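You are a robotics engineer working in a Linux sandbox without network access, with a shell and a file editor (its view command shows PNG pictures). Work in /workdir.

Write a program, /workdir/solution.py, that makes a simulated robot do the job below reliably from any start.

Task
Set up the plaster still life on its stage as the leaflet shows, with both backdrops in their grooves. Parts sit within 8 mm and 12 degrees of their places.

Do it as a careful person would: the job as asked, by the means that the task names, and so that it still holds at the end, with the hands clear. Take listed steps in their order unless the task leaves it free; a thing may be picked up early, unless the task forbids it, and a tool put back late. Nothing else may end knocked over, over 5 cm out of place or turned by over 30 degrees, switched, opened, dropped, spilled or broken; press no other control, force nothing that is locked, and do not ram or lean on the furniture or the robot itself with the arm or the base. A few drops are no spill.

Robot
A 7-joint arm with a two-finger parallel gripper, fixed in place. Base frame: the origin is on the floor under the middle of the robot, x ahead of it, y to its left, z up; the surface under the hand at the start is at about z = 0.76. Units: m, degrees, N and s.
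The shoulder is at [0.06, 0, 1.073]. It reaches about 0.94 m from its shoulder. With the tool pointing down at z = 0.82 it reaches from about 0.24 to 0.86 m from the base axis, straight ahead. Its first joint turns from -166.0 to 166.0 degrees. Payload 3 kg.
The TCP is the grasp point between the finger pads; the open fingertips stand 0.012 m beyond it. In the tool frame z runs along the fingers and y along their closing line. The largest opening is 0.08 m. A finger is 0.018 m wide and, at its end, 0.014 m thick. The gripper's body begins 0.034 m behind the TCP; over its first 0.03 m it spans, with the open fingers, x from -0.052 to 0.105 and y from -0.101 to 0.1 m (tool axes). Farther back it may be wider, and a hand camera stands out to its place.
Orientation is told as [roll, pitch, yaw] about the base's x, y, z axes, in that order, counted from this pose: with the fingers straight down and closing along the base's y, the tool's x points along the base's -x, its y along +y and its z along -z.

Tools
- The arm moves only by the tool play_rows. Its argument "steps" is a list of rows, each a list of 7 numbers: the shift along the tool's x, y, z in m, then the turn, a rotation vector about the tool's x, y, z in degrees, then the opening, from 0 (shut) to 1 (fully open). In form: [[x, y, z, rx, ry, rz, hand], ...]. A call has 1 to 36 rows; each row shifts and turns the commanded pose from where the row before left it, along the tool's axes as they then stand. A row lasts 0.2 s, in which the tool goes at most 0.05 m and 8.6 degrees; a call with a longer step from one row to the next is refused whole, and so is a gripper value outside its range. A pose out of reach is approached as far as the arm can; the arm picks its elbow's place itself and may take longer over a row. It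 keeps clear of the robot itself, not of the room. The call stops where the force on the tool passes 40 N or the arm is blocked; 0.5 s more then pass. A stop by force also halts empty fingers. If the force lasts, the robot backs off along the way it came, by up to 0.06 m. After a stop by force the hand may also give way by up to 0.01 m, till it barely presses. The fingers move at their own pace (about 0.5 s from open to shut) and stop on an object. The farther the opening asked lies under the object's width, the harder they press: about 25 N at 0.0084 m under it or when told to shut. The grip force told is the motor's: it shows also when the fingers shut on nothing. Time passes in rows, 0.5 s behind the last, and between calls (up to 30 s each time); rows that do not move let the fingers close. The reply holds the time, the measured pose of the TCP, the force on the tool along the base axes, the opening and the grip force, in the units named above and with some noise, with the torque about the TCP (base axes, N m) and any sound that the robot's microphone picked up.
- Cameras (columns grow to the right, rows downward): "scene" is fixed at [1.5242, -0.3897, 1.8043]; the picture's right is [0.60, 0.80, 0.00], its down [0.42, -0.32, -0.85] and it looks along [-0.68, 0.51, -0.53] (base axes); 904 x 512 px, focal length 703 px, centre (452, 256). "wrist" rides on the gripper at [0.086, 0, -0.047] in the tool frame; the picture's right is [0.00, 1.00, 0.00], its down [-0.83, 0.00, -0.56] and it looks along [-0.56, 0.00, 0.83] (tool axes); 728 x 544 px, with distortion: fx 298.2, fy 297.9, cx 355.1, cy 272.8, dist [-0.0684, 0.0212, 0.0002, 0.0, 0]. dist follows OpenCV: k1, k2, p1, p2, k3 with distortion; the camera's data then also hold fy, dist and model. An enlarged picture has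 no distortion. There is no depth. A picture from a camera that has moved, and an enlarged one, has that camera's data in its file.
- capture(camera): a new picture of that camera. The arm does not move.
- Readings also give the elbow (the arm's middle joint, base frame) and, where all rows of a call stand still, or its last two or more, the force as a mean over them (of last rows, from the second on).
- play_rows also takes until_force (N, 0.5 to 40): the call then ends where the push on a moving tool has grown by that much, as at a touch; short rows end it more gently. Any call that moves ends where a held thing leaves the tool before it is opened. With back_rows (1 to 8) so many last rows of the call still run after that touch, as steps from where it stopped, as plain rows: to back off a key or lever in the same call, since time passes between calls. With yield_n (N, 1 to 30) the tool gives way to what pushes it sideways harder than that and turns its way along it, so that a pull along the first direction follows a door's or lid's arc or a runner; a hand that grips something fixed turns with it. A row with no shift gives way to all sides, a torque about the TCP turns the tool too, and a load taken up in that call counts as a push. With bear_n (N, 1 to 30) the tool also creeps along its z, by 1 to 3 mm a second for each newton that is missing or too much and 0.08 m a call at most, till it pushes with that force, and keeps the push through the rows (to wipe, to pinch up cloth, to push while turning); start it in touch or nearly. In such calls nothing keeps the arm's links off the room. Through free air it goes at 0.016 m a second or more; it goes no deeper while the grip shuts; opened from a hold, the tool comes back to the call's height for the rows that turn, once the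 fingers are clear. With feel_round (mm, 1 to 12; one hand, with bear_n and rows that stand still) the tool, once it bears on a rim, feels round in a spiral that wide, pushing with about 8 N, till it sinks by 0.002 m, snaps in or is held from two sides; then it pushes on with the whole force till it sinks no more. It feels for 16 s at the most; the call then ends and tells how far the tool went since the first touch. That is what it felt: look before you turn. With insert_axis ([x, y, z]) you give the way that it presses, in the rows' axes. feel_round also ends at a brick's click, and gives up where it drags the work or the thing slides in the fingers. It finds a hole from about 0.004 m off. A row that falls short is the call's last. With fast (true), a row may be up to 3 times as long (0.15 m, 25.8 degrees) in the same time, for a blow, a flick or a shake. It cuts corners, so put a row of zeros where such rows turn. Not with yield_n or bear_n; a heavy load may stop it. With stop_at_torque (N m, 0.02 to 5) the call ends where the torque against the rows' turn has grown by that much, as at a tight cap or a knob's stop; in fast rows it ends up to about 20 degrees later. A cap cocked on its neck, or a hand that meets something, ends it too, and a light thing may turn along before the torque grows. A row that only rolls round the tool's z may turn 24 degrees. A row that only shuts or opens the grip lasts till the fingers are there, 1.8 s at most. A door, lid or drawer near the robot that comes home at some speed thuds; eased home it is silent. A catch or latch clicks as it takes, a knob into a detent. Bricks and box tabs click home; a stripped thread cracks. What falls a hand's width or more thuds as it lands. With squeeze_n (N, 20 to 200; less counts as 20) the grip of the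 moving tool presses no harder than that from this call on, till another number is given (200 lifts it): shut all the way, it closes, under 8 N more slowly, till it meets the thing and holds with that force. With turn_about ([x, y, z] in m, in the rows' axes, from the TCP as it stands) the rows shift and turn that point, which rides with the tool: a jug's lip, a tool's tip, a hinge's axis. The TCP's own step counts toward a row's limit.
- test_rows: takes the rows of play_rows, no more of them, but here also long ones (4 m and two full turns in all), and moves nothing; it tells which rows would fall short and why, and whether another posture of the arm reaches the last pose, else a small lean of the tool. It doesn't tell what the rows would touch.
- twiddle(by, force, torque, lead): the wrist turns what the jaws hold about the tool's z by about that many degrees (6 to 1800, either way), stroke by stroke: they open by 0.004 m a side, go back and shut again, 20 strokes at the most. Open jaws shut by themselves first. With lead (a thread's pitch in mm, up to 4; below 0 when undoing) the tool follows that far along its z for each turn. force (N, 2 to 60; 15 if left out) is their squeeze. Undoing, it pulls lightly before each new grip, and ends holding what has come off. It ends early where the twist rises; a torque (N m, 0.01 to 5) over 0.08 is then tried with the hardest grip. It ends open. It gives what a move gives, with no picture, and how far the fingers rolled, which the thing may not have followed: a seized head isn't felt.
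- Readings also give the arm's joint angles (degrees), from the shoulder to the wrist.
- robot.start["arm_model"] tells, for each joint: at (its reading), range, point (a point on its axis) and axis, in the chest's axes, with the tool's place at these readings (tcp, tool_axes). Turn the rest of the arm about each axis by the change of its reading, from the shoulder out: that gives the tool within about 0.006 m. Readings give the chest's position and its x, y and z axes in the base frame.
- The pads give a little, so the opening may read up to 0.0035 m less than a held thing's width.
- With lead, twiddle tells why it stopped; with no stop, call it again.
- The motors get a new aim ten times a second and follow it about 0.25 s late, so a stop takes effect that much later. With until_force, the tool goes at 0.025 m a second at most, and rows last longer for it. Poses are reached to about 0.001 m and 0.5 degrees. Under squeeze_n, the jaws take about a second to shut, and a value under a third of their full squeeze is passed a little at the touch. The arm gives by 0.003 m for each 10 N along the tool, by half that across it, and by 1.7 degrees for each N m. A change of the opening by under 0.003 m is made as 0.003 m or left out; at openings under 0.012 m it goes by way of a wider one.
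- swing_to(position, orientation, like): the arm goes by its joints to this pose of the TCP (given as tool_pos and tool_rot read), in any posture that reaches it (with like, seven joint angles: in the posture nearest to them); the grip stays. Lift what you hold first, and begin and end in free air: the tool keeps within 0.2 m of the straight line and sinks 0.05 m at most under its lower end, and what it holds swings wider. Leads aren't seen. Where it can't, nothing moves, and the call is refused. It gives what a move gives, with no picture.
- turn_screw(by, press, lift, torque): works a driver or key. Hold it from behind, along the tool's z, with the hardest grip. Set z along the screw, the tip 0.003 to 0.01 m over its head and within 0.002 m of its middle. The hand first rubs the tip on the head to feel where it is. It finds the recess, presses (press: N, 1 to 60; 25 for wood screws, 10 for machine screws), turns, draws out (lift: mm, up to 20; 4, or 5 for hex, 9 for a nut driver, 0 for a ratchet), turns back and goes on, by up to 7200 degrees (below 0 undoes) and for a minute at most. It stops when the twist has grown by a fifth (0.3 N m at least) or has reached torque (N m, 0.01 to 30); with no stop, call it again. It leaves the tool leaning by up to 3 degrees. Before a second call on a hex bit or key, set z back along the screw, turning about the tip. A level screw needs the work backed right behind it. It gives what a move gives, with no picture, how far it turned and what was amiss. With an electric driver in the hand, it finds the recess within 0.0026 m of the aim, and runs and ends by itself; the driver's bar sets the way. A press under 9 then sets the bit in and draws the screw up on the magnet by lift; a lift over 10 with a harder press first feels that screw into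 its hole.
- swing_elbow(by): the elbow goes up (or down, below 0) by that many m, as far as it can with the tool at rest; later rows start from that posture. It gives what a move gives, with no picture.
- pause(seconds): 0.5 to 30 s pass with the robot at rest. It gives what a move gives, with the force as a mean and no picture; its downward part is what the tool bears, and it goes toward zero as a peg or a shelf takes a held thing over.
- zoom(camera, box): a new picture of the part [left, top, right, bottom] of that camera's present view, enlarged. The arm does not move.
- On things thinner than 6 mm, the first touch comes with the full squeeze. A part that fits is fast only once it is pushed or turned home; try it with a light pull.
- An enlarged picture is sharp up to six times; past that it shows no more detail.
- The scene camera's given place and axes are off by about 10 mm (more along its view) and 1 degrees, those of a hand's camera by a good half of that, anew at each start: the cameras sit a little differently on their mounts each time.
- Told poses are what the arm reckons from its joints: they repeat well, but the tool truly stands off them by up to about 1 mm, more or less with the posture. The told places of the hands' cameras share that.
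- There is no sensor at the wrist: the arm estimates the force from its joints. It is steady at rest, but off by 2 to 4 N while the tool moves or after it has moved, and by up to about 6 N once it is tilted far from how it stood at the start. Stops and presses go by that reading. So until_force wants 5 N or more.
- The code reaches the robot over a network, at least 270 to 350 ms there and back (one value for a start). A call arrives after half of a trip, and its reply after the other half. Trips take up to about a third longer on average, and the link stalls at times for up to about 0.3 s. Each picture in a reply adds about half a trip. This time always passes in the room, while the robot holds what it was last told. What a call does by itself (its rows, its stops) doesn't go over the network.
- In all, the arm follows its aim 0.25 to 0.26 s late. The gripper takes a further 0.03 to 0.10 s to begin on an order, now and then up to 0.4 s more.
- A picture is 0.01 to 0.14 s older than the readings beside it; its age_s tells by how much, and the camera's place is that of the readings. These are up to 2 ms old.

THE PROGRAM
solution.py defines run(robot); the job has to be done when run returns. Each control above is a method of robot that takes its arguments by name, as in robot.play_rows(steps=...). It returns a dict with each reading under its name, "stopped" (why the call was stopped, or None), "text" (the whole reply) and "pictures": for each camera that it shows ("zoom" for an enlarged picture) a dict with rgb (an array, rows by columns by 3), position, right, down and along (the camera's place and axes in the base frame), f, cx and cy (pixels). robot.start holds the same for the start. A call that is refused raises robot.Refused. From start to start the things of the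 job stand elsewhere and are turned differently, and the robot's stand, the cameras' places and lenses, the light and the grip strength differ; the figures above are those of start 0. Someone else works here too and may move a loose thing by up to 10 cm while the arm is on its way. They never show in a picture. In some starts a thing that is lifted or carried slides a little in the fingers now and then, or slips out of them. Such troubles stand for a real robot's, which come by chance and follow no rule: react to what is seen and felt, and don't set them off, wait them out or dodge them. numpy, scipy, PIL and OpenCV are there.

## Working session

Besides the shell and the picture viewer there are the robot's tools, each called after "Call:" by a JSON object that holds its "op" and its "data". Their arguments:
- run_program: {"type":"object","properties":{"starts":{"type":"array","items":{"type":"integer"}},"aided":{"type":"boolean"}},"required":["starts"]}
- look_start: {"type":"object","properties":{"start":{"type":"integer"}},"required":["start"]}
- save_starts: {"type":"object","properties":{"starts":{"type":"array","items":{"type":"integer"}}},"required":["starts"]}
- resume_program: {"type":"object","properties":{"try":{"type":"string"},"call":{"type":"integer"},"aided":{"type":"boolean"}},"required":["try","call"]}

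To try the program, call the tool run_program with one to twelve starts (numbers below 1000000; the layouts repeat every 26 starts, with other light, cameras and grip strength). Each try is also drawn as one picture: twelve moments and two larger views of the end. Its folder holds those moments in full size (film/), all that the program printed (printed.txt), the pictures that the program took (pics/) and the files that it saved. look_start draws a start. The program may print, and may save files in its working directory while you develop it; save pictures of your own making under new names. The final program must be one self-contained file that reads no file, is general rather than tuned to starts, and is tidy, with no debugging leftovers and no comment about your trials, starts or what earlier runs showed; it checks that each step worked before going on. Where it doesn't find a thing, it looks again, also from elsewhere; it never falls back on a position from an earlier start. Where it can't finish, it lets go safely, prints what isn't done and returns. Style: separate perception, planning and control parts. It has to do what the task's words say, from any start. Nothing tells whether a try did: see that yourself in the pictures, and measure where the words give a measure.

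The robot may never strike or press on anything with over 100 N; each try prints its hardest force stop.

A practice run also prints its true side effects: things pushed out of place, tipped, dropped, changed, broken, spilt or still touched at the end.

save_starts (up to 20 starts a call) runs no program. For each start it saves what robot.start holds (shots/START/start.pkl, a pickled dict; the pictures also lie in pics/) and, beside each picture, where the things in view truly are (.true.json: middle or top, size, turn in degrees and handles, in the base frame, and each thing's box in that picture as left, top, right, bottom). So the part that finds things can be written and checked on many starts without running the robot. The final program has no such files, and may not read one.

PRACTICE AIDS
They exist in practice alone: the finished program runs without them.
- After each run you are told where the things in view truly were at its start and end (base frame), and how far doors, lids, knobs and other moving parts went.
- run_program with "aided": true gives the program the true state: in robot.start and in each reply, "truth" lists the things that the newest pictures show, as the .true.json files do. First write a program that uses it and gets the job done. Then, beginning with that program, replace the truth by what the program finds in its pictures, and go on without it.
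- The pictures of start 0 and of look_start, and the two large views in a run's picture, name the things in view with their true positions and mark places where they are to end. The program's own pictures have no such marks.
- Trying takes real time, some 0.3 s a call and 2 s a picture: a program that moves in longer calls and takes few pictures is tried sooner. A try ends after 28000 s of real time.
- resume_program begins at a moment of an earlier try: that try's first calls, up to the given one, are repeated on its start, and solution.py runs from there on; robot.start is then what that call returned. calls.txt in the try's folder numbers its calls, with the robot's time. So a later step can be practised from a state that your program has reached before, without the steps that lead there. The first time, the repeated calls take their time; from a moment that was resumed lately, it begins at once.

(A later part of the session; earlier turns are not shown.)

```bash
cd /workdir/dev; python chk.py 017; sed -n '/STEP narrow/,$p' ../runs/017_start13/trace.txt | cut -c1-150 | head -150
```

```text
017_start11 OK  wide  2.1/0 | narro 3.0/0 | cube 2.6/6 | tube 0.7 | cone 2.6 | ball 0.7 | prism 0.9/0
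017_start13 FAIL wide  1.2/0 | narro 154.7/4 BAD | cube 209.5/34 BAD | tube 503.6 BAD | cone 417.5 BAD | ball 262.3 BAD | prism 289.8/26 BAD
017_start18 OK  wide  2.8/0 | narro 3.9/0 | cube 2.7/0 | tube 1.5 | cone 4.5 | ball 1.5 | prism 1.5/0
017_start19 OK  wide  1.5/0 | narro 3.9/0 | cube 1.4/1 | tube 1.5 | cone 1.5 | ball 1.5 | prism 1.1/0
017_start2 OK  wide  3.0/0 | narro 4.0/0 | cube 0.5/0 | tube 1.1 | cone 1.1 | ball 1.1 | prism 0.2/0
017_start21 OK  wide  3.6/0 | narro 4.1/0 | cube 0.9/1 | tube 1.6 | cone 0.9 | ball 1.6 | prism 1.5/1
017_start23 OK  wide  3.5/0 | narro 0.8/0 | cube 0.8/1 | tube 0.8 | cone 0.7 | ball 0.8 | prism 1.7/1
017_start5 OK  wide  2.4/0 | narro 3.7/0 | cube 2.3/0 | tube 0.3 | cone 1.9 | ball 0.3 | prism 1.8/0
017_start6 OK  wide  4.8/0 | narro 3.6/0 | cube 0.1/1 | tube 0.7 | cone 1.0 | ball 0.7 | prism 1.2/0
017_start7 OK  wide  4.3/0 | narro 3.0/0 | cube 1.4/0 | tube 0.8 | cone 1.4 | ball 0.8 | prism 0.3/0
017_start8 OK  wide  2.7/0 | narro 3.7/0 | cube 0.5/0 | tube 0.5 | cone 1.9 | ball 0.5 | prism 0.9/1
017_start9 OK  wide  2.6/0 | narro 2.0/0 | cube 2.6/0 | tube 3.0 | cone 2.0 | ball 3.0 | prism 2.7/1
  55  172s STEP narrow backdrop
  59  182s seat narrow backdrop [0.689,0.396,0.384,0.398] [-0.047,1.042,0.]
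  59  182s follow narrow backdrop 2 1.97 [-0.,-0.,-0.] 0
  59  182s follow cube 2 1.66 [0.204,0.39,-0.79] 0.833
  59  182s follow tube 2 1.73 [-0.148,-0.356,-0.952] 0.284
  59  182s follow ball 2 1.84 [0.316,0.614,-1.075] 0
  59  182s plan narrow backdrop True 0 [0.,0.,43.] 0 95.8 0
  62  188s follow board 1 2.26 [0.598,0.505,0.] 0.191
  67  197s grip narrow backdrop 0.0036 0.004 [0.6,1.4,2.4]
  68  200s carry 0 0 84.7
  70  208s follow stage 1 2.44 [0.678,0.339,0.] 0.000332
  72  211s follow stage 1 2.41 [0.418,0.279,0.] 0.0261
  74  219s beside 12 True
  78  226s down [-0.273,-0.667,-0.1] 12.1 [0.9,0.3,2.4]
  80  245s felt [-2.6,-2.6,6.4] 5.6 [-0.7,0.,2.5]
  81  248s carry 0 0 84.3
  83  249s follow stage 1 2.39 [-0.134,-0.278,0.] 0.027
  85  257s beside 15.1 True
  89  265s down [0.6,0.4,7.5] 4.5 [0.5,0.,3.2]
  91  285s felt [4.9,3.6,10.6] 1.4 [4.,0.8,2.5]
  98  301s seat narrow backdrop [0.278,0.126,0.685,0.24] [0.9,3.2,6.]
  98  301s follow narrow backdrop 2 1.96 [-0.,0.,6.] 5.29
  98  301s follow ball 2 1.72 [-0.53,-0.888,0.501] 0
  98  301s follow prism 2 1.36 [-0.353,-0.446,-1.127] 1.14
  98  301s placed narrow backdrop (0.006,5.29)
  98  301s STEP narrow backdrop
 102  310s seat narrow backdrop [0.304,0.122,0.652,0.201] [1.,3.3,6.]
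 102  310s follow narrow backdrop 2 1.86 [0.,0.,0.] 2.96e-06
 102  310s follow ball 2 1.68 [-0.334,0.328,-0.398] 0
 102  310s follow prism 2 1.33 [-0.245,0.679,-0.339] 0.448
 102  310s plan narrow backdrop True 0.0175 [0.,0.,43.] 5.29 90.7 0
 105  316s follow stage 1 2.37 [-0.243,-0.115,0.] 0.0223
 110  326s grip narrow backdrop 0.0036 0.004 [0.9,0.,1.1]
 111  330s carry 0 0 84.5
 113  332s follow stage 1 2.4 [0.228,0.222,0.] 0.0858
 115  340s beside 12.1 True
 119  347s down [-0.836,-0.223,-0.2] 12.2 [0.9,-0.7,2.4]
 121  366s felt [1.7,0.8,6.9] 5.1 [1.1,-0.8,2.6]
 122  368s carry 0 0 84.3
 124  370s follow stage 1 2.4 [0.096,0.08,0.] 0.00561
 126  378s beside 14.8 True
 130  386s down [0.1,0.2,7.3] 4.7 [1.2,-1.5,2.7]
 132  405s felt [0.9,-0.8,10.] 2 [-0.3,-0.5,3.3]
 139  422s seat narrow backdrop [0.314,0.127,0.617,0.237] [4.9,-1.5,6.]
 139  422s follow narrow backdrop 2 1.76 [-0.,-0.,6.] 5.29
 139  422s follow ball 2 1.7 [0.327,-0.113,0.4] 0
 139  422s follow prism 2 1.43 [0.311,-0.361,0.319] 0.19
 139  422s placed narrow backdrop (0.006,5.29)
 139  422s STEP narrow backdrop
 143  431s seat narrow backdrop [0.316,0.141,0.63,0.233] [5.3,-1.,6.]
 143  431s follow narrow backdrop 2 1.8 [0.,0.,0.] 4.83e-06
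 143  431s follow ball 2 1.68 [-0.041,0.253,-0.097] 0
 143  431s follow prism 2 1.52 [-0.008,0.094,0.063] 0.351
 143  431s plan narrow backdrop True 0.0175 [0.,0.,43.] 5.29 90.6 0
 146  437s follow stage 1 2.26 [-0.26,-0.006,0.] 0.0163
 149  444s grip narrow backdrop 0.0036 0.004 [1.4,-0.6,3.]
 150  447s carry 0 0 84.1
 152  449s follow stage 1 2.39 [0.248,0.163,0.] 0.00861
 154  457s beside 13 True
 158  464s down [-0.224,-0.231,1.1] 10.9 [0.3,-1.2,3.]
 160  483s felt [-1.6,2.,6.9] 5.1 [0.5,-1.5,2.8]
 161  485s carry 0 0 84
 163  487s follow stage 1 2.38 [-0.123,-0.092,0.] 0.0223
 166  497s beside 16.7 True
 170  506s down [0.4,-0.7,10.8] 1.2 [0.5,-0.8,2.9]
 177  522s seat narrow backdrop [0.27,0.161,0.544,0.26] [8.9,-0.6,6.]
 177  522s follow narrow backdrop 2 1.55 [-0.,0.,6.] 5.29
 177  522s follow ball 2 1.7 [-0.188,-0.084,0.237] 0
 177  522s follow prism 2 1.38 [-0.322,-0.107,-0.12] 1.1
 177  522s placed narrow backdrop (0.006,5.29)
 177  522s STEP narrow backdrop
 181  532s seat narrow backdrop [0.265,0.174,0.326,0.256] [2.5,-0.6,6.]
 181  532s follow narrow backdrop 2 0.933 [0.,0.,0.] 5.4e-06
 181  532s follow ball 2 1.73 [0.178,-0.377,-0.223] 0
 181  532s follow prism 2 0.786 [0.37,-0.078,0.253] 1.05
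 187  545s follow stage 3 1.41 [0.057,0.057,0.] 0.0501
 187  545s follow board 3 1.47 [0.058,0.079,0.] 0.0432
 187  545s seat wide backdrop [0.554,0.318,0.356,0.367] [-0.981,0.113,0.]
 187  545s follow wide backdrop 3 1.58 [0.,0.,0.] 1.39e-05
 187  545s seat narrow backdrop [0.435,0.358,0.64,0.363] [9.8,0.4,6.]
 187  545s follow narrow backdrop 3 1.83 [-0.,0.,0.] 7.34e-06
 187  545s follow cube 3 1.61 [-0.544,-0.564,0.617] 0.565
 187  545s follow ball 3 2.05 [0.052,0.276,0.358] 0
 187  545s follow prism 3 1.53 [0.01,-0.441,0.534] 1.23
 191  555s seat narrow backdrop [0.363,0.182,0.682,0.282] [9.6,-0.6,6.]
 191  555s follow narrow backdrop 2 1.95 [0.,0.,0.] 4.98e-06
 191  555s follow cube 2 1.55 [-0.402,-0.605,-0.959] 0.294
 191  555s follow ball 2 1.84 [-0.251,-0.209,-0.868] 0
 191  555s follow prism 2 1.49 [-0.397,-0.472,-0.92] 0.341
 191  555s plan narrow backdrop True 0.0175 [0.,0.,43.] 5.29 90.6 0
 194  564s follow stage 1 2.39 [-0.352,-0.081,0.] 0.0622
 199  574s grip narrow backdrop 0.0036 0.004 [2.,-1.3,1.6]
 200  578s carry 0 0 84
 202  580s follow stage 1 2.42 [0.262,-0.031,0.] 0.0208
 204  588s beside 13.1 True
 206  592s down [0.371,-0.119,1.3] 10.7 [0.9,-0.4,2.9]
 208  611s felt [5.5,-2.1,7.9] 4.1 [-0.6,0.5,2.1]
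 209  614s carry 0 0 84
 211  615s follow stage 1 2.36 [0.168,-0.118,0.] 0.0298
 214  624s beside 16.6 True
 218  633s down [-0.3,0.4,10.3] 1.7 [1.1,0.,2.3]
 225  649s seat narrow backdrop [0.249,0.187,0.317,0.263] [2.6,-0.2,6.]
 225  649s follow narrow backdrop 2 0.905 [-0.,0.,6.] 5.29
 225  649s follow ball 2 1.77 [0.171,0.066,0.731] 0
 225  649s follow prism 2 0.676 [0.456,0.735,0.688] 1.21
 231  664s follow stage 3 1.12 [-0.242,0.456,0.] 0.0162
 231  664s follow board 3 1.16 [-0.625,0.243,0.] 0.124
 231  664s seat wide backdrop [0.491,0.358,0.375,0.403] [-1.095,-0.085,0.]
 231  664s follow wide backdrop 3 1.4 [-0.,0.,0.] 1.2e-05
 231  664s seat narrow backdrop [0.377,0.307,0.631,0.393] [13.6,0.6,6.]
 231  664s follow narrow backdrop 3 0.729 [-0.,0.,6.] 5.29
 231  664s seat narrow backdrop [0.377,0.307,0.631,0.393] [13.6,0.6,6.]
 231  664s seat narrow backdrop [0.002,0.002,0.005,0.004] [0.3,-1.3,6.]
 231  664s loose narrow backdrop [np.float64(0.26), np.float64(0.0), np.float64(0.39)] ([0.449,0.625,0.848],90)
 231  664s follow cube 3 1.71 [0.599,0.741,0.76] 0.2
 231  664s follow ball 3 2.02 [0.325,0.349,-0.116] 0
 231  664s follow prism 3 1.52 [0.417,0.687,0.771] 0.605
 235  678s follow stage 2 1.39 [0.64,0.096,0.] 0.107
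 235  678s follow narrow backdrop 2 0.123 [3.6,-9.2,-9.1] 5.63
 235  678s follow ball 2 2 [0.284,-0.044,0.06] 0
 235  678s follow prism 2 1.56 [0.085,-0.033,0.053] 0.518
 241  691s follow stage 3 1.49 [-0.417,-0.614,0.] 0.0712
 241  691s follow board 3 1.8 [0.64,-0.798,0.] 0.283
 241  691s seat wide backdrop [0.601,0.348,0.376,0.323] [-0.95,0.07,0.]
 241  691s follow wide backdrop 3 1.72 [0.,0.,0.] 9.96e-06
 241  691s follow narrow backdrop 3 1.01 [-0.058,-0.614,0.018] 0.778
 241  691s follow cube 3 1.65 [-0.247,-0.18,-0.564] 0.308
 241  691s follow ball 3 2.02 [-0.732,-0.303,-0.34] 0
 241  691s follow prism 3 1.65 [0.08,-0.212,-0.45] 0.734
 245  708s follow stage 2 2.07 [-0.47,-0.513,0.] 0.038
 245  708s follow narrow backdrop 2 0.257 [-3.,1.5,-10.1] 4.79
 245  708s follow cube 2 1.5 [-0.803,-0.069,0.058] 0.467
 245  708s follow ball 2 1.04 [-0.531,-0.259,-0.153] 0
 245  708s follow prism 2 1.5 [-0.618,-0.177,-0.216] 0.213
 251  724s follow stage 3 1.33 [0.673,0.163,0.] 0.0637
 251  724s follow board 3 1.74 [0.066,0.049,0.] 0.013
 251  724s seat wide backdrop [0.457,0.345,0.351,0.309] [-0.594,0.549,0.]
 251  724s follow wide backdrop 3 1.31 [0.,0.,0.] 9.81e-06
 251  724s follow narrow backdrop 3 1.21 [0.794,0.23,0.051] 0.481
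 251  724s follow cube 3 1.66 [1.017,-0.065,-0.134] 0.498
 251  724s follow ball 3 2 [0.703,0.122,-0.225] 0
 251  724s follow prism 3 1.47 [0.829,0.133,0.396] 0.958
 255  738s follow stage 2 1.54 [0.046,0.801,0.] 0.121
 255  738s follow narrow backdrop 2 0.392 [-1.,-8.8,-2.9] 3.17
 255  738s follow ball 2 1.9 [-0.871,1.052,1.301] 0
 255  738s follow prism 2 1.81 [-0.533,0.616,1.047] 1.86
 261  753s follow stage 3 1.27 [-0.425,-0.156,0.] 0.111
 261  753s follow board 3 1.61 [-0.835,0.833,0.] 0.34
 261  753s seat wide backdrop [0.505,0.279,0.312,0.323] [-0.962,0.272,0.]
 261  753s follow wide backdrop 3 1.44 [-0.,0.,0.] 1e-05
```

View /workdir/runs/017_start13/film.png

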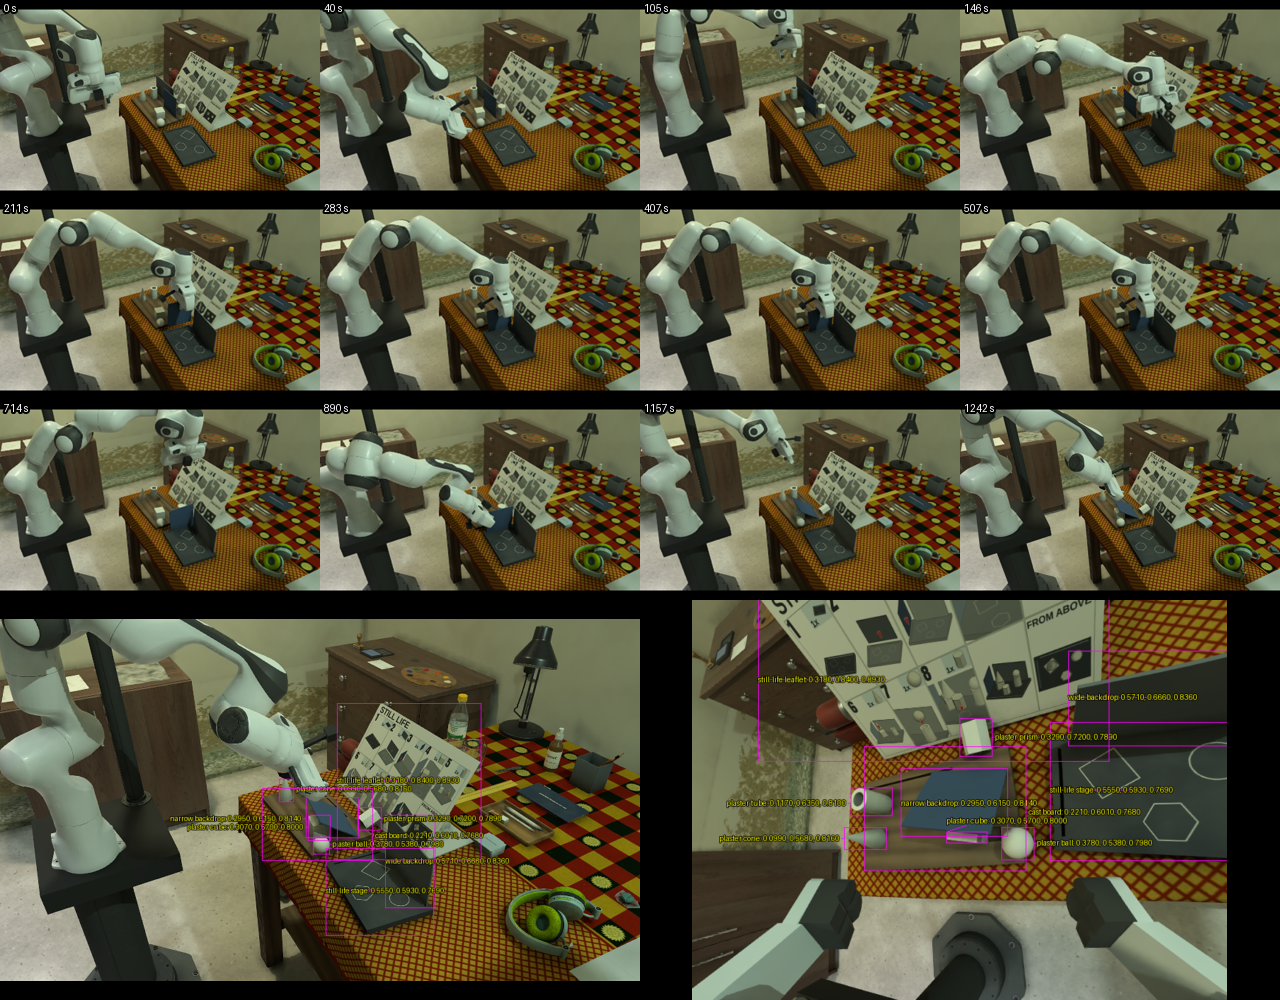

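```bash
cd /workdir/runs; for d in 01[3-7]_*; do [ -f $d/trace.txt ] && awk -v d=$d '/grip (wide|narrow)/{printf "\n%s %s:", d,$4} /plan (wide|narrow)/{pl=$8" t"$9} / beside /{printf " %s B%s", pl,$4; pl=""} /s down /{printf " D%s %s",$4,$5} / felt /{printf " F%s %s",$4,$5}' $d/trace.txt; done | cut -c1-200; grep -n "seat" 017_start13/trace.txt | tail -5;  grep -E "STEP|plan|PRINT|placed|hindr|STOP|felt|beside|s down|grip" 017_start13/trace.txt | sed -n '/ 26[0-9] /,$p' | tail -60 | cut -c1-150
```

```text
013_start0 wide: D[0.974,1.115,0.567] [-2.8,1.6,4.8]
013_start0 wide: D[4.,0.2,-11.3] [-1.8,0.6,2.8] F[1.6,0.7,-5.6] [-1.3,1.2,2.2] D[3.7,0.4,-9.1] [-2.1,2.3,1.7] F[-0.4,2.6,0.1] [-2.,1.2,2.8]
013_start0 wide: D[3.5,0.1,-11.7] [-0.9,1.1,1.6] F[1.9,1.8,0.6] [-1.8,1.3,3.1]
013_start0 wide: D[-0.68,0.012,-0.284] [-1.9,0.5,6.2]
013_start0 narrow: D[0.548,0.484,-0.732] [0.8,-0.2,4.7]
013_start1 wide: D[-0.5,-0.3,-7.9] [-0.3,0.1,0.3] F[0.179,-0.131,1.4] [-0.4,0.2,1.7]
013_start1 narrow: D[-6.4,0.6,-9.6] [-2.7,1.7,2.8] F[-1.6,-0.3,0.5] [-2.8,1.1,1.6]
013_start11 wide: D[-0.6,0.2,-9.6] [-1.,-0.5,-1.] F[2.2,1.4,0.2] [-2.9,5.,5.9]
013_start11 narrow: D[-0.002,0.459,-0.2] [-2.1,-0.2,1.6]
013_start15 wide: D[0.854,0.022,-0.049] [0.,-1.5,0.1]
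013_start15 narrow:
013_start18 wide: D[0.1,0.5,-9.5] [-0.4,0.,-0.7] F[4.3,-1.3,0.4] [4.,-3.5,7.2]
013_start18 narrow: D[0.024,-0.438,-0.434] [0.7,-1.6,3.7]
013_start2 wide: D[0.396,0.269,0.133] [0.3,-0.3,5.1]
013_start2 narrow: D[-4.5,0.5,-8.9] [-1.1,0.5,1.1] F[0.441,0.519,-0.37] [0.6,0.6,0.6]
013_start21 wide: D[0.1,-0.4,-9.9] [-1.3,0.4,1.] F[1.329,-0.367,-1.] [-1.7,1.1,2.3]
013_start21 narrow: D[2.6,-0.7,-10.4] [-1.,0.6,1.7] F[-0.513,1.081,-0.08] [-2.,2.2,1.4]
013_start3 wide: D[4.1,0.1,-9.] [-0.5,-0.5,-0.2] F[-0.,-2.5,-0.3] [1.1,-2.,8.3]
013_start3 narrow: D[-0.4,-0.2,-10.5] [-0.4,-0.7,2.4] F[0.2,1.6,0.8] [0.6,-2.,2.3]
013_start5 wide: D[0.391,-0.048,-0.] [-0.9,1.8,1.2]
013_start5 narrow: D[0.536,-0.492,0.124] [-1.1,2.4,-0.1]
013_start6 wide: D[-0.4,-0.4,-9.7] [-1.2,-0.9,0.9] F[0.606,0.266,-0.107] [0.4,0.,-0.3]
013_start6 narrow: D[0.208,1.452,0.1] [-1.6,-0.4,2.1]
013_start7 wide: D[-0.442,-0.264,-0.374] [0.5,1.3,2.8]
013_start7 narrow: D[-0.169,0.18,0.1] [-0.5,-1.6,3.1]
014_start0 wide: [-21.,0.,52.] t19.2 B15.9 D[2.2,-0.6,2.7] 8.7 F[3.8,-3.,11.5] -0.1
014_start0 wide: [-42.,0.,52.] t20 B12 D[0.056,-0.541,0.937] 11.1 F[2.9,-0.6,12.] -0.3
014_start0 narrow: [0.,0.,43.] t10 B12.3 D[2.,0.7,11.9] -0.1
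014_start14 wide: [0.,0.,43.] t2.79 B34.1 D[0.436,-0.18,-0.5] 12.5 F[-3.3,1.2,1.2] 10.8  B37.4 D[-0.4,0.4,16.4] -4.4
014_start3 wide: [42.,0.,52.] t20.1 B8.32 D[-4.8,0.6,11.] 0
014_start3 wide: [-42.,0.,52.] t20 B12.4 D[2.1,-0.1,2.4] 9 F[5.,-0.9,11.1] -0.1
014_start3 narrow: [0.,0.,43.] t0 B12.1 D[0.231,-0.137,1.2] 10.8 F[0.7,0.,12.2] -0.2
014_start3 wide: [-63.,0.,52.] t20 B24.5 D[1.426,0.464,0.226] 11.3 F[11.6,0.6,6.7] 1.7
015_start0 wide: [-21.,0.,43.] t10 B12.1 D[1.6,-0.2,11.7] 0.2
015_start0 narrow: [0.,0.,43.] t10 B11.6 D[2.4,0.7,11.9] -0.1
015_start14 wide:
015_start3 wide: [42.,0.,52.] t20 B12.2 D[-4.1,-0.3,11.3] 0
015_start3 narrow: [0.,0.,43.] t0 B11.8 D[0.037,-0.93,0.1] 11.9 F[-0.5,2.3,11.9] 0.1
016_start1 wide: [0.,0.,43.] t0 B12.3 D[-0.2,-0.5,12.] 0
016_start1 narrow: [-24.5,0.,52.] t30 B12 D[0.576,0.02,1.053] 10.8 F[7.3,1.7,9.9] -0.2
016_start14 wide: [0.,0.,43.] t0 B12.1 D[-0.5,-0.7,12.1] -0.1
016_start14 narrow: [0.,0.,43.] t10 B12 D[0.695,-0.493,0.791] 11.1 F[2.5,-3.9,12.2] -0.4
016_start3 wide: [42.,0.,52.] t20 B12 D[-4.3,0.5,11.1] 0.1
016_start3 narrow: [0.,0.,43.] t0 B12.5 D[-0.,0.3,12.] 0
016_start4 wide: [0.,0.,43.] t0 B12.2 D[0.4,-0.2,12.] 0
016_start4 narrow: [0.,0.,43.] t0 B12.2 D[-0.2,-0.9,12.3] -0.3
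017_start11 wide: [0.,0.,43.] t0 B12 D[0.1,-0.1,12.1] -0.1
017_start11 narrow: [0.,0.,43.] t0 B12.4 D[0.5,-0.1,12.1] -0.1
017_start13 wide: [42.,0.,52.] t20 B11.8 D[-1.7,-0.2,2.1] 9.5 F[-8.3,-0.1,7.2] 2.4
017_start13 narrow: [0.,0.,43.] t0 B12 D[-0.273,-0.667,-0.1] 12.1 F[-2.6,-2.6,6.4] 5.6  B15.1 D[0.6,0.4,7.5] 4.5 F[4.9,3.6,10.6] 1.4
017_start13 narrow: [0.,0.,43.] t5.29 B12.1 D[-0.836,-0.223,-0.2] 12.2 F[1.7,0.8,6.9] 5.1  B14.8 D[0.1,0.2,7.3] 4.7 F[0.9,-0.8,10.] 2
017_start13 narrow: [0.,0.,43.] t5.29 B13 D[-0.224,-0.231,1.1] 10.9 F[-1.6,2.,6.9] 5.1  B16.7 D[0.4,-0.7,10.8] 1.2
017_start13 narrow: [0.,0.,43.] t5.29 B13.1 D[0.371,-0.119,1.3] 10.7 F[5.5,-2.1,7.9] 4.1  B16.6 D[-0.3,0.4,10.3] 1.7
017_start13 narrow: [-49.,0.,43.] t47.3 B4.49  B4.29  B4.09  B4.19  B4.29  B4.89  B3.69  B3.69  B3.69  B3.89  B4.09  B4.69  B3.69  B4.79
017_start18 wide: [0.,0.,43.] t0 B12.4 D[0.429,-0.261,0.2] 11.8 F[0.4,-1.7,12.4] -0.4
017_start18 narrow: [-24.5,0.,52.] t20 B11.9 D[4.2,-0.1,11.4] -0.1
017_start19 wide: [0.,0.,52.] t20 B12 D[-4.2,-0.5,11.] 0.2
017_start19 narrow: [0.,0.,43.] t0 B12.3 D[-0.304,-0.234,1.] 11 F[3.8,1.4,6.9] 5.1  B17.2 D[0.6,0.2,11.7] 0.3
017_start19 narrow: [0.,0.,43.] t5.29 B25.7 D[-0.1,-0.1,11.6] 0.4
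017_start2 wide:
017_start2 narrow: [-24.5,0.,52.] t20 B11.8 D[4.6,0.2,11.1] 0
017_start21 wide: [0.,0.,43.] t0 B12 D[-0.3,-0.1,12.1] -0.1
017_start21 narrow: [0.,0.,52.] t20 B12.1 D[-1.116,-0.552,1.19] 10.5 F[-6.5,0.4,11.1] -0.7
017_start23 wide: [0.,0.,43.] t0 B26.2 D[0.216,-0.698,0.1] 11.9 F[-0.7,-0.9,12.2] -0.2
017_start23 narrow:
017_start5 wide: [0.,0.,43.] t0 B12.3 D[-0.4,0.,11.9] 0.1
017_start5 narrow: [-12.2,0.,52.] t20 B11.9 D[4.4,-0.2,10.9] 0.2
017_start6 wide: [0.,0.,43.] t0 B12.2 D[0.,-0.3,1.6] 10.4 F[0.8,0.4,12.1] -0.1
017_start6 narrow: [0.,0.,43.] t0 B12 D[0.3,-0.4,11.8] 0.2
017_start7 wide: [42.,0.,52.] t20 B12.5 D[-4.5,-0.7,11.] 0.1
017_start7 narrow: [0.,0.,43.] t0 B12 D[-0.2,-0.3,11.8] 0.2
017_start8 wide: [0.,0.,43.] t0 B12.2 D[0.9,-0.3,2.2] 9.8 F[0.8,-1.6,12.2] -0.2
017_start8 narrow: [0.,0.,43.] t0 B12.2 D[-0.,-0.5,12.1] -0.1
017_start9 wide: [0.,0.,43.] t0 B12.1 D[0.3,-1.1,1.8] 10.2 F[-3.2,2.4,12.5] -0.5
017_start9 narrow: [0.,0.,43.] t0 B12 D[-0.985,-0.617,0.7] 11.3 F[-2.7,-0.9,11.9] 0.1
175: 251  724s seat wide backdrop [0.457,0.345,0.351,0.309] [-0.594,0.549,0.]
187: 261  753s seat wide backdrop [0.505,0.279,0.312,0.323] [-0.962,0.272,0.]
242: 359 1017s seat narrow backdrop [0.186,0.112,0.131,0.12] [4.2,-7.2,0.]
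244: 359 1017s seat narrow backdrop [0.001,0.001,0.003,0.001] [-0.7,2.4,6.]
245: 359 1017s seat narrow backdrop [0.186,0.112,0.131,0.12] [4.2,-7.2,0.]
 261  753s PRINT Setback: the narrow backdrop could not be made out.
 261  753s STEP narrow backdrop
 265  766s plan narrow backdrop True 7.46 [-49.,0.,43.] 47.3 117 0
 272  787s grip narrow backdrop 0.0036 0.004 [-0.5,0.1,3.1]
 280  814s beside 4.49 False
 285  826s beside 4.29 False
 290  839s beside 4.09 False
 295  852s beside 4.19 False
 300  864s beside 4.29 False
 305  877s beside 4.89 False
 310  890s beside 3.69 False
 311  892s PRINT Setback: the narrow backdrop did not go into its groove.
 318  913s beside 3.69 False
 323  924s beside 3.69 False
 328  937s beside 3.89 False
 333  949s beside 4.09 False
 338  961s beside 4.69 False
 343  974s beside 3.69 False
 348  986s beside 4.79 False
 349  989s PRINT Setback: the narrow backdrop did not go into its groove.
 353 1000s STEP narrow backdrop
 368 1043s hindrance narrow backdrop cube
 372 1052s hindrance cube narrow backdrop
 376 1063s hindrance narrow backdrop None
 376 1063s PRINT Setback: there is no way to move the narrow backdrop.
 376 1063s STEP narrow backdrop
 380 1071s hindrance narrow backdrop cube
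 384 1082s hindrance cube narrow backdrop
 388 1092s hindrance narrow backdrop None
 388 1092s PRINT Setback: there is no way to move the narrow backdrop.
 388 1092s STEP narrow backdrop
 392 1102s hindrance narrow backdrop cube
 396 1113s hindrance cube narrow backdrop
 400 1122s hindrance narrow backdrop None
 400 1122s PRINT Setback: there is no way to move the narrow backdrop.
 400 1122s STEP narrow backdrop
 404 1130s hindrance narrow backdrop cube
 408 1141s hindrance cube narrow backdrop
 412 1152s hindrance narrow backdrop None
 412 1152s PRINT Setback: there is no way to move the narrow backdrop.
 412 1152s STEP narrow backdrop
 416 1162s hindrance narrow backdrop cube
 420 1172s hindrance cube narrow backdrop
 424 1182s hindrance narrow backdrop None
 424 1182s PRINT Setback: there is no way to move the narrow backdrop.
 424 1182s STEP narrow backdrop
 428 1190s hindrance narrow backdrop cube
 432 1201s hindrance cube narrow backdrop
 436 1212s hindrance narrow backdrop None
 436 1212s PRINT Setback: there is no way to move the narrow backdrop.
 436 1212s STEP narrow backdrop
 440 1222s hindrance narrow backdrop cube
 444 1232s hindrance cube narrow backdrop
 448 1242s hindrance narrow backdrop None
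 448 1242s PRINT Setback: there is no way to move the narrow backdrop.
 448 1242s PRINT Not done: narrow backdrop, cube, tube, cone, ball, prism.
```

```bash
cd /workdir/runs; for s in 2 23 19; do echo == $s; grep -B7 -A22 "STOP" 017_start$s/trace.txt | grep -v -E "follow (stage|board|cube|tube|cone|ball|prism)" | cut -c1-140; done
```

```text
== 2
  39  133s plan wide backdrop True 0.0149 [0.,0.,43.] 0 75.6 0
  47  150s grip wide backdrop 0.0038 0.004 [1.,0.5,2.3]
  48  154s carry 0.0138 0 67.1
  52  167s STOP stopped in row 8: the held thing left the tool; the commanded pose is now the measured one
  52  167s PRINT Setback: the arm was stopped: stopped in row 8: the held thing left the tool; the commande
  54  172s STEP wide backdrop
  60  184s seat wide backdrop [0.474,0.312,0.38,0.394] [0.3,2.4,0.]
  60  184s follow wide backdrop 3 1.35 [-0.1,-0.4,-10.] 0.0885
  64  194s seat wide backdrop [0.59,0.35,0.362,0.452] [-0.3,2.1,0.]
  64  194s follow wide backdrop 2 1.69 [0.,0.,0.] 3.82e-06
  64  194s STEP narrow backdrop
  69  205s seat narrow backdrop [0.71,0.355,0.409,0.348] [-0.742,-0.571,0.]
  69  205s follow narrow backdrop 2 2.03 [-0.,0.,0.] 0
  69  205s plan narrow backdrop True 2.69 [-24.5,0.,52.] 20 92.4 0
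  77  227s grip narrow backdrop 0.0037 0.004 [0.2,1.9,1.3]
  78  231s carry 1.11 20 55.3
  85  254s beside 11.8 True
  89  264s down [4.6,0.2,11.1] 0 [0.6,-1.6,2.2]
== 23
  27   92s plan wide backdrop True 0 [0.,0.,43.] 0 116 0
  35  109s grip wide backdrop 0.0038 0.004 [1.3,2.5,-1.6]
  36  112s carry 0 0 136
  43  130s beside 26.2 True
  47  137s down [0.216,-0.698,0.1] 11.9 [-0.8,0.5,-1.6]
  48  142s STOP stopped in row 5: it sank and bears again, or is held from two sides; the commanded pose i
  49  144s felt [-0.7,-0.9,12.2] -0.2 [-0.5,0.6,-1.3]
  56  160s seat wide backdrop [0.779,0.316,0.318,0.368] [0.4,3.6,0.]
  56  160s follow wide backdrop 2 2.22 [-0.,-0.,0.] 6.83e-06
  56  160s placed wide backdrop (1.24e-16,4.83e-06)
  56  160s STEP narrow backdrop
  60  174s seat narrow backdrop [0.752,0.273,0.274,0.456] [0.457,1.187,0.]
  60  174s follow narrow backdrop 2 2.15 [0.,-0.,0.] 4.35e-06
  60  174s plan narrow backdrop True 0 [0.,0.,43.] 0 123 0
  68  191s grip narrow backdrop 0.0036 0.004 [0.4,1.7,-0.6]
  69  194s carry 0 0 106
  72  204s STOP stopped in row 7: the held thing left the tool; the commanded pose is now the measured one
  72  204s PRINT Setback: the arm was stopped: stopped in row 7: the held thing left the tool; the commande
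  74  209s STEP narrow backdrop
  80  221s seat wide backdrop [0.631,0.355,0.389,0.374] [1.,2.4,0.]
  80  221s follow wide backdrop 3 1.8 [-0.,-0.,0.] 6.04e-06
  80  221s seat narrow backdrop [0.69,0.32,0.321,0.416] [0.422,0.439,0.]
  80  221s follow narrow backdrop 3 1.97 [-0.,-0.,-10.] 0.21
  84  232s seat narrow backdrop [0.692,0.288,0.262,0.368] [0.293,0.491,0.]
  84  232s follow narrow backdrop 2 1.98 [0.,-0.,0.] 5.12e-06
  84  232s STEP cube
  89  244s plan cube True 2.2 [4.8,0.,13.2] 20.5 144 0
  97  262s grip cube 0.048 0.048 [-0.3,0.3,-3.2]
  98  265s carry 0.25 20 104
 101  274s STOP stopped in row 6: the held thing left the tool; the commanded pose is now the measured one
 101  274s PRINT Setback: the arm was stopped: stopped in row 6: the held thing left the tool; the commande
 103  278s STEP cube
 118  315s pushed [1.,-17.2,0.]
 128  338s pushed [0.248,-0.425,0.]
 128  338s STEP tube
 132  350s plan tube True 5.82 [-3.2,0.,11.8] 50.9 95.7 0
 140  368s grip tube 0.0406 0.042 [-0.1,-0.6,-1.2]
 141  371s carry 2.26 40 99.8
 150  395s set down [0.059,-0.111,0.913] [-0.1,0.1,-1.2] True
--
 157  411s placed tube (0.000645,0)
 157  411s STEP cone
 161  420s plan cone False 13 [6.9,0.,-17.2] 4.95 161 33
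 169  438s grip cone 0.0343 0.0369 [-0.6,2.,-0.9]
 170  441s STOP stopped in row 8: the held thing left the tool; the commanded pose is now the measured one
 170  441s PRINT Setback: the arm was stopped: stopped in row 8: the held thing left the tool; the commande
 172  445s STEP cone
 176  453s spot cone 0.705 [0.285,0.303,0.772]
 185  475s plan cone False 11.1 [7.,0.,-16.] 15.2 163 33
 192  492s grip cone 0.0343 0.0369 [-0.1,0.9,-0.8]
 193  496s carry 2.03 57 114
 203  520s set down [-0.5,0.2,5.4] [0.6,1.3,1.4] True
 210  534s spot cone 0.629 [0.513,0.343,0.818]
 214  545s placed cone (0.0256,32.9)
 214  545s STEP cone
== 19
 323  848s placed ball (0.000809,0)
 323  848s STEP prism
 327  857s plan prism True 1.11 [0.,0.,11.] 0.234 128 0
 335  874s grip prism 0.0413 0.0416 [1.4,1.,0.3]
 336  876s STOP stopped in row 12: the held thing left the tool; the commanded pose is now the measured on
 336  876s PRINT Setback: the arm was stopped: stopped in row 12: the held thing left the tool; the command
 338  881s STEP prism
 347  900s plan prism True 1.11 [0.,0.,11.] 0.18 128 0
 354  916s spot prism 0.621 [0.224,0.545,0.802]
 358  927s PRINT Setback: the prism is not where it was.
 358  927s STEP prism
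 363  936s plan prism True 1.11 [0.,0.,11.] 0.382 122 0
 369  948s grip prism 0.0413 0.0416 [3.,1.7,0.]
 370  951s carry 0.893 0 60.7
```

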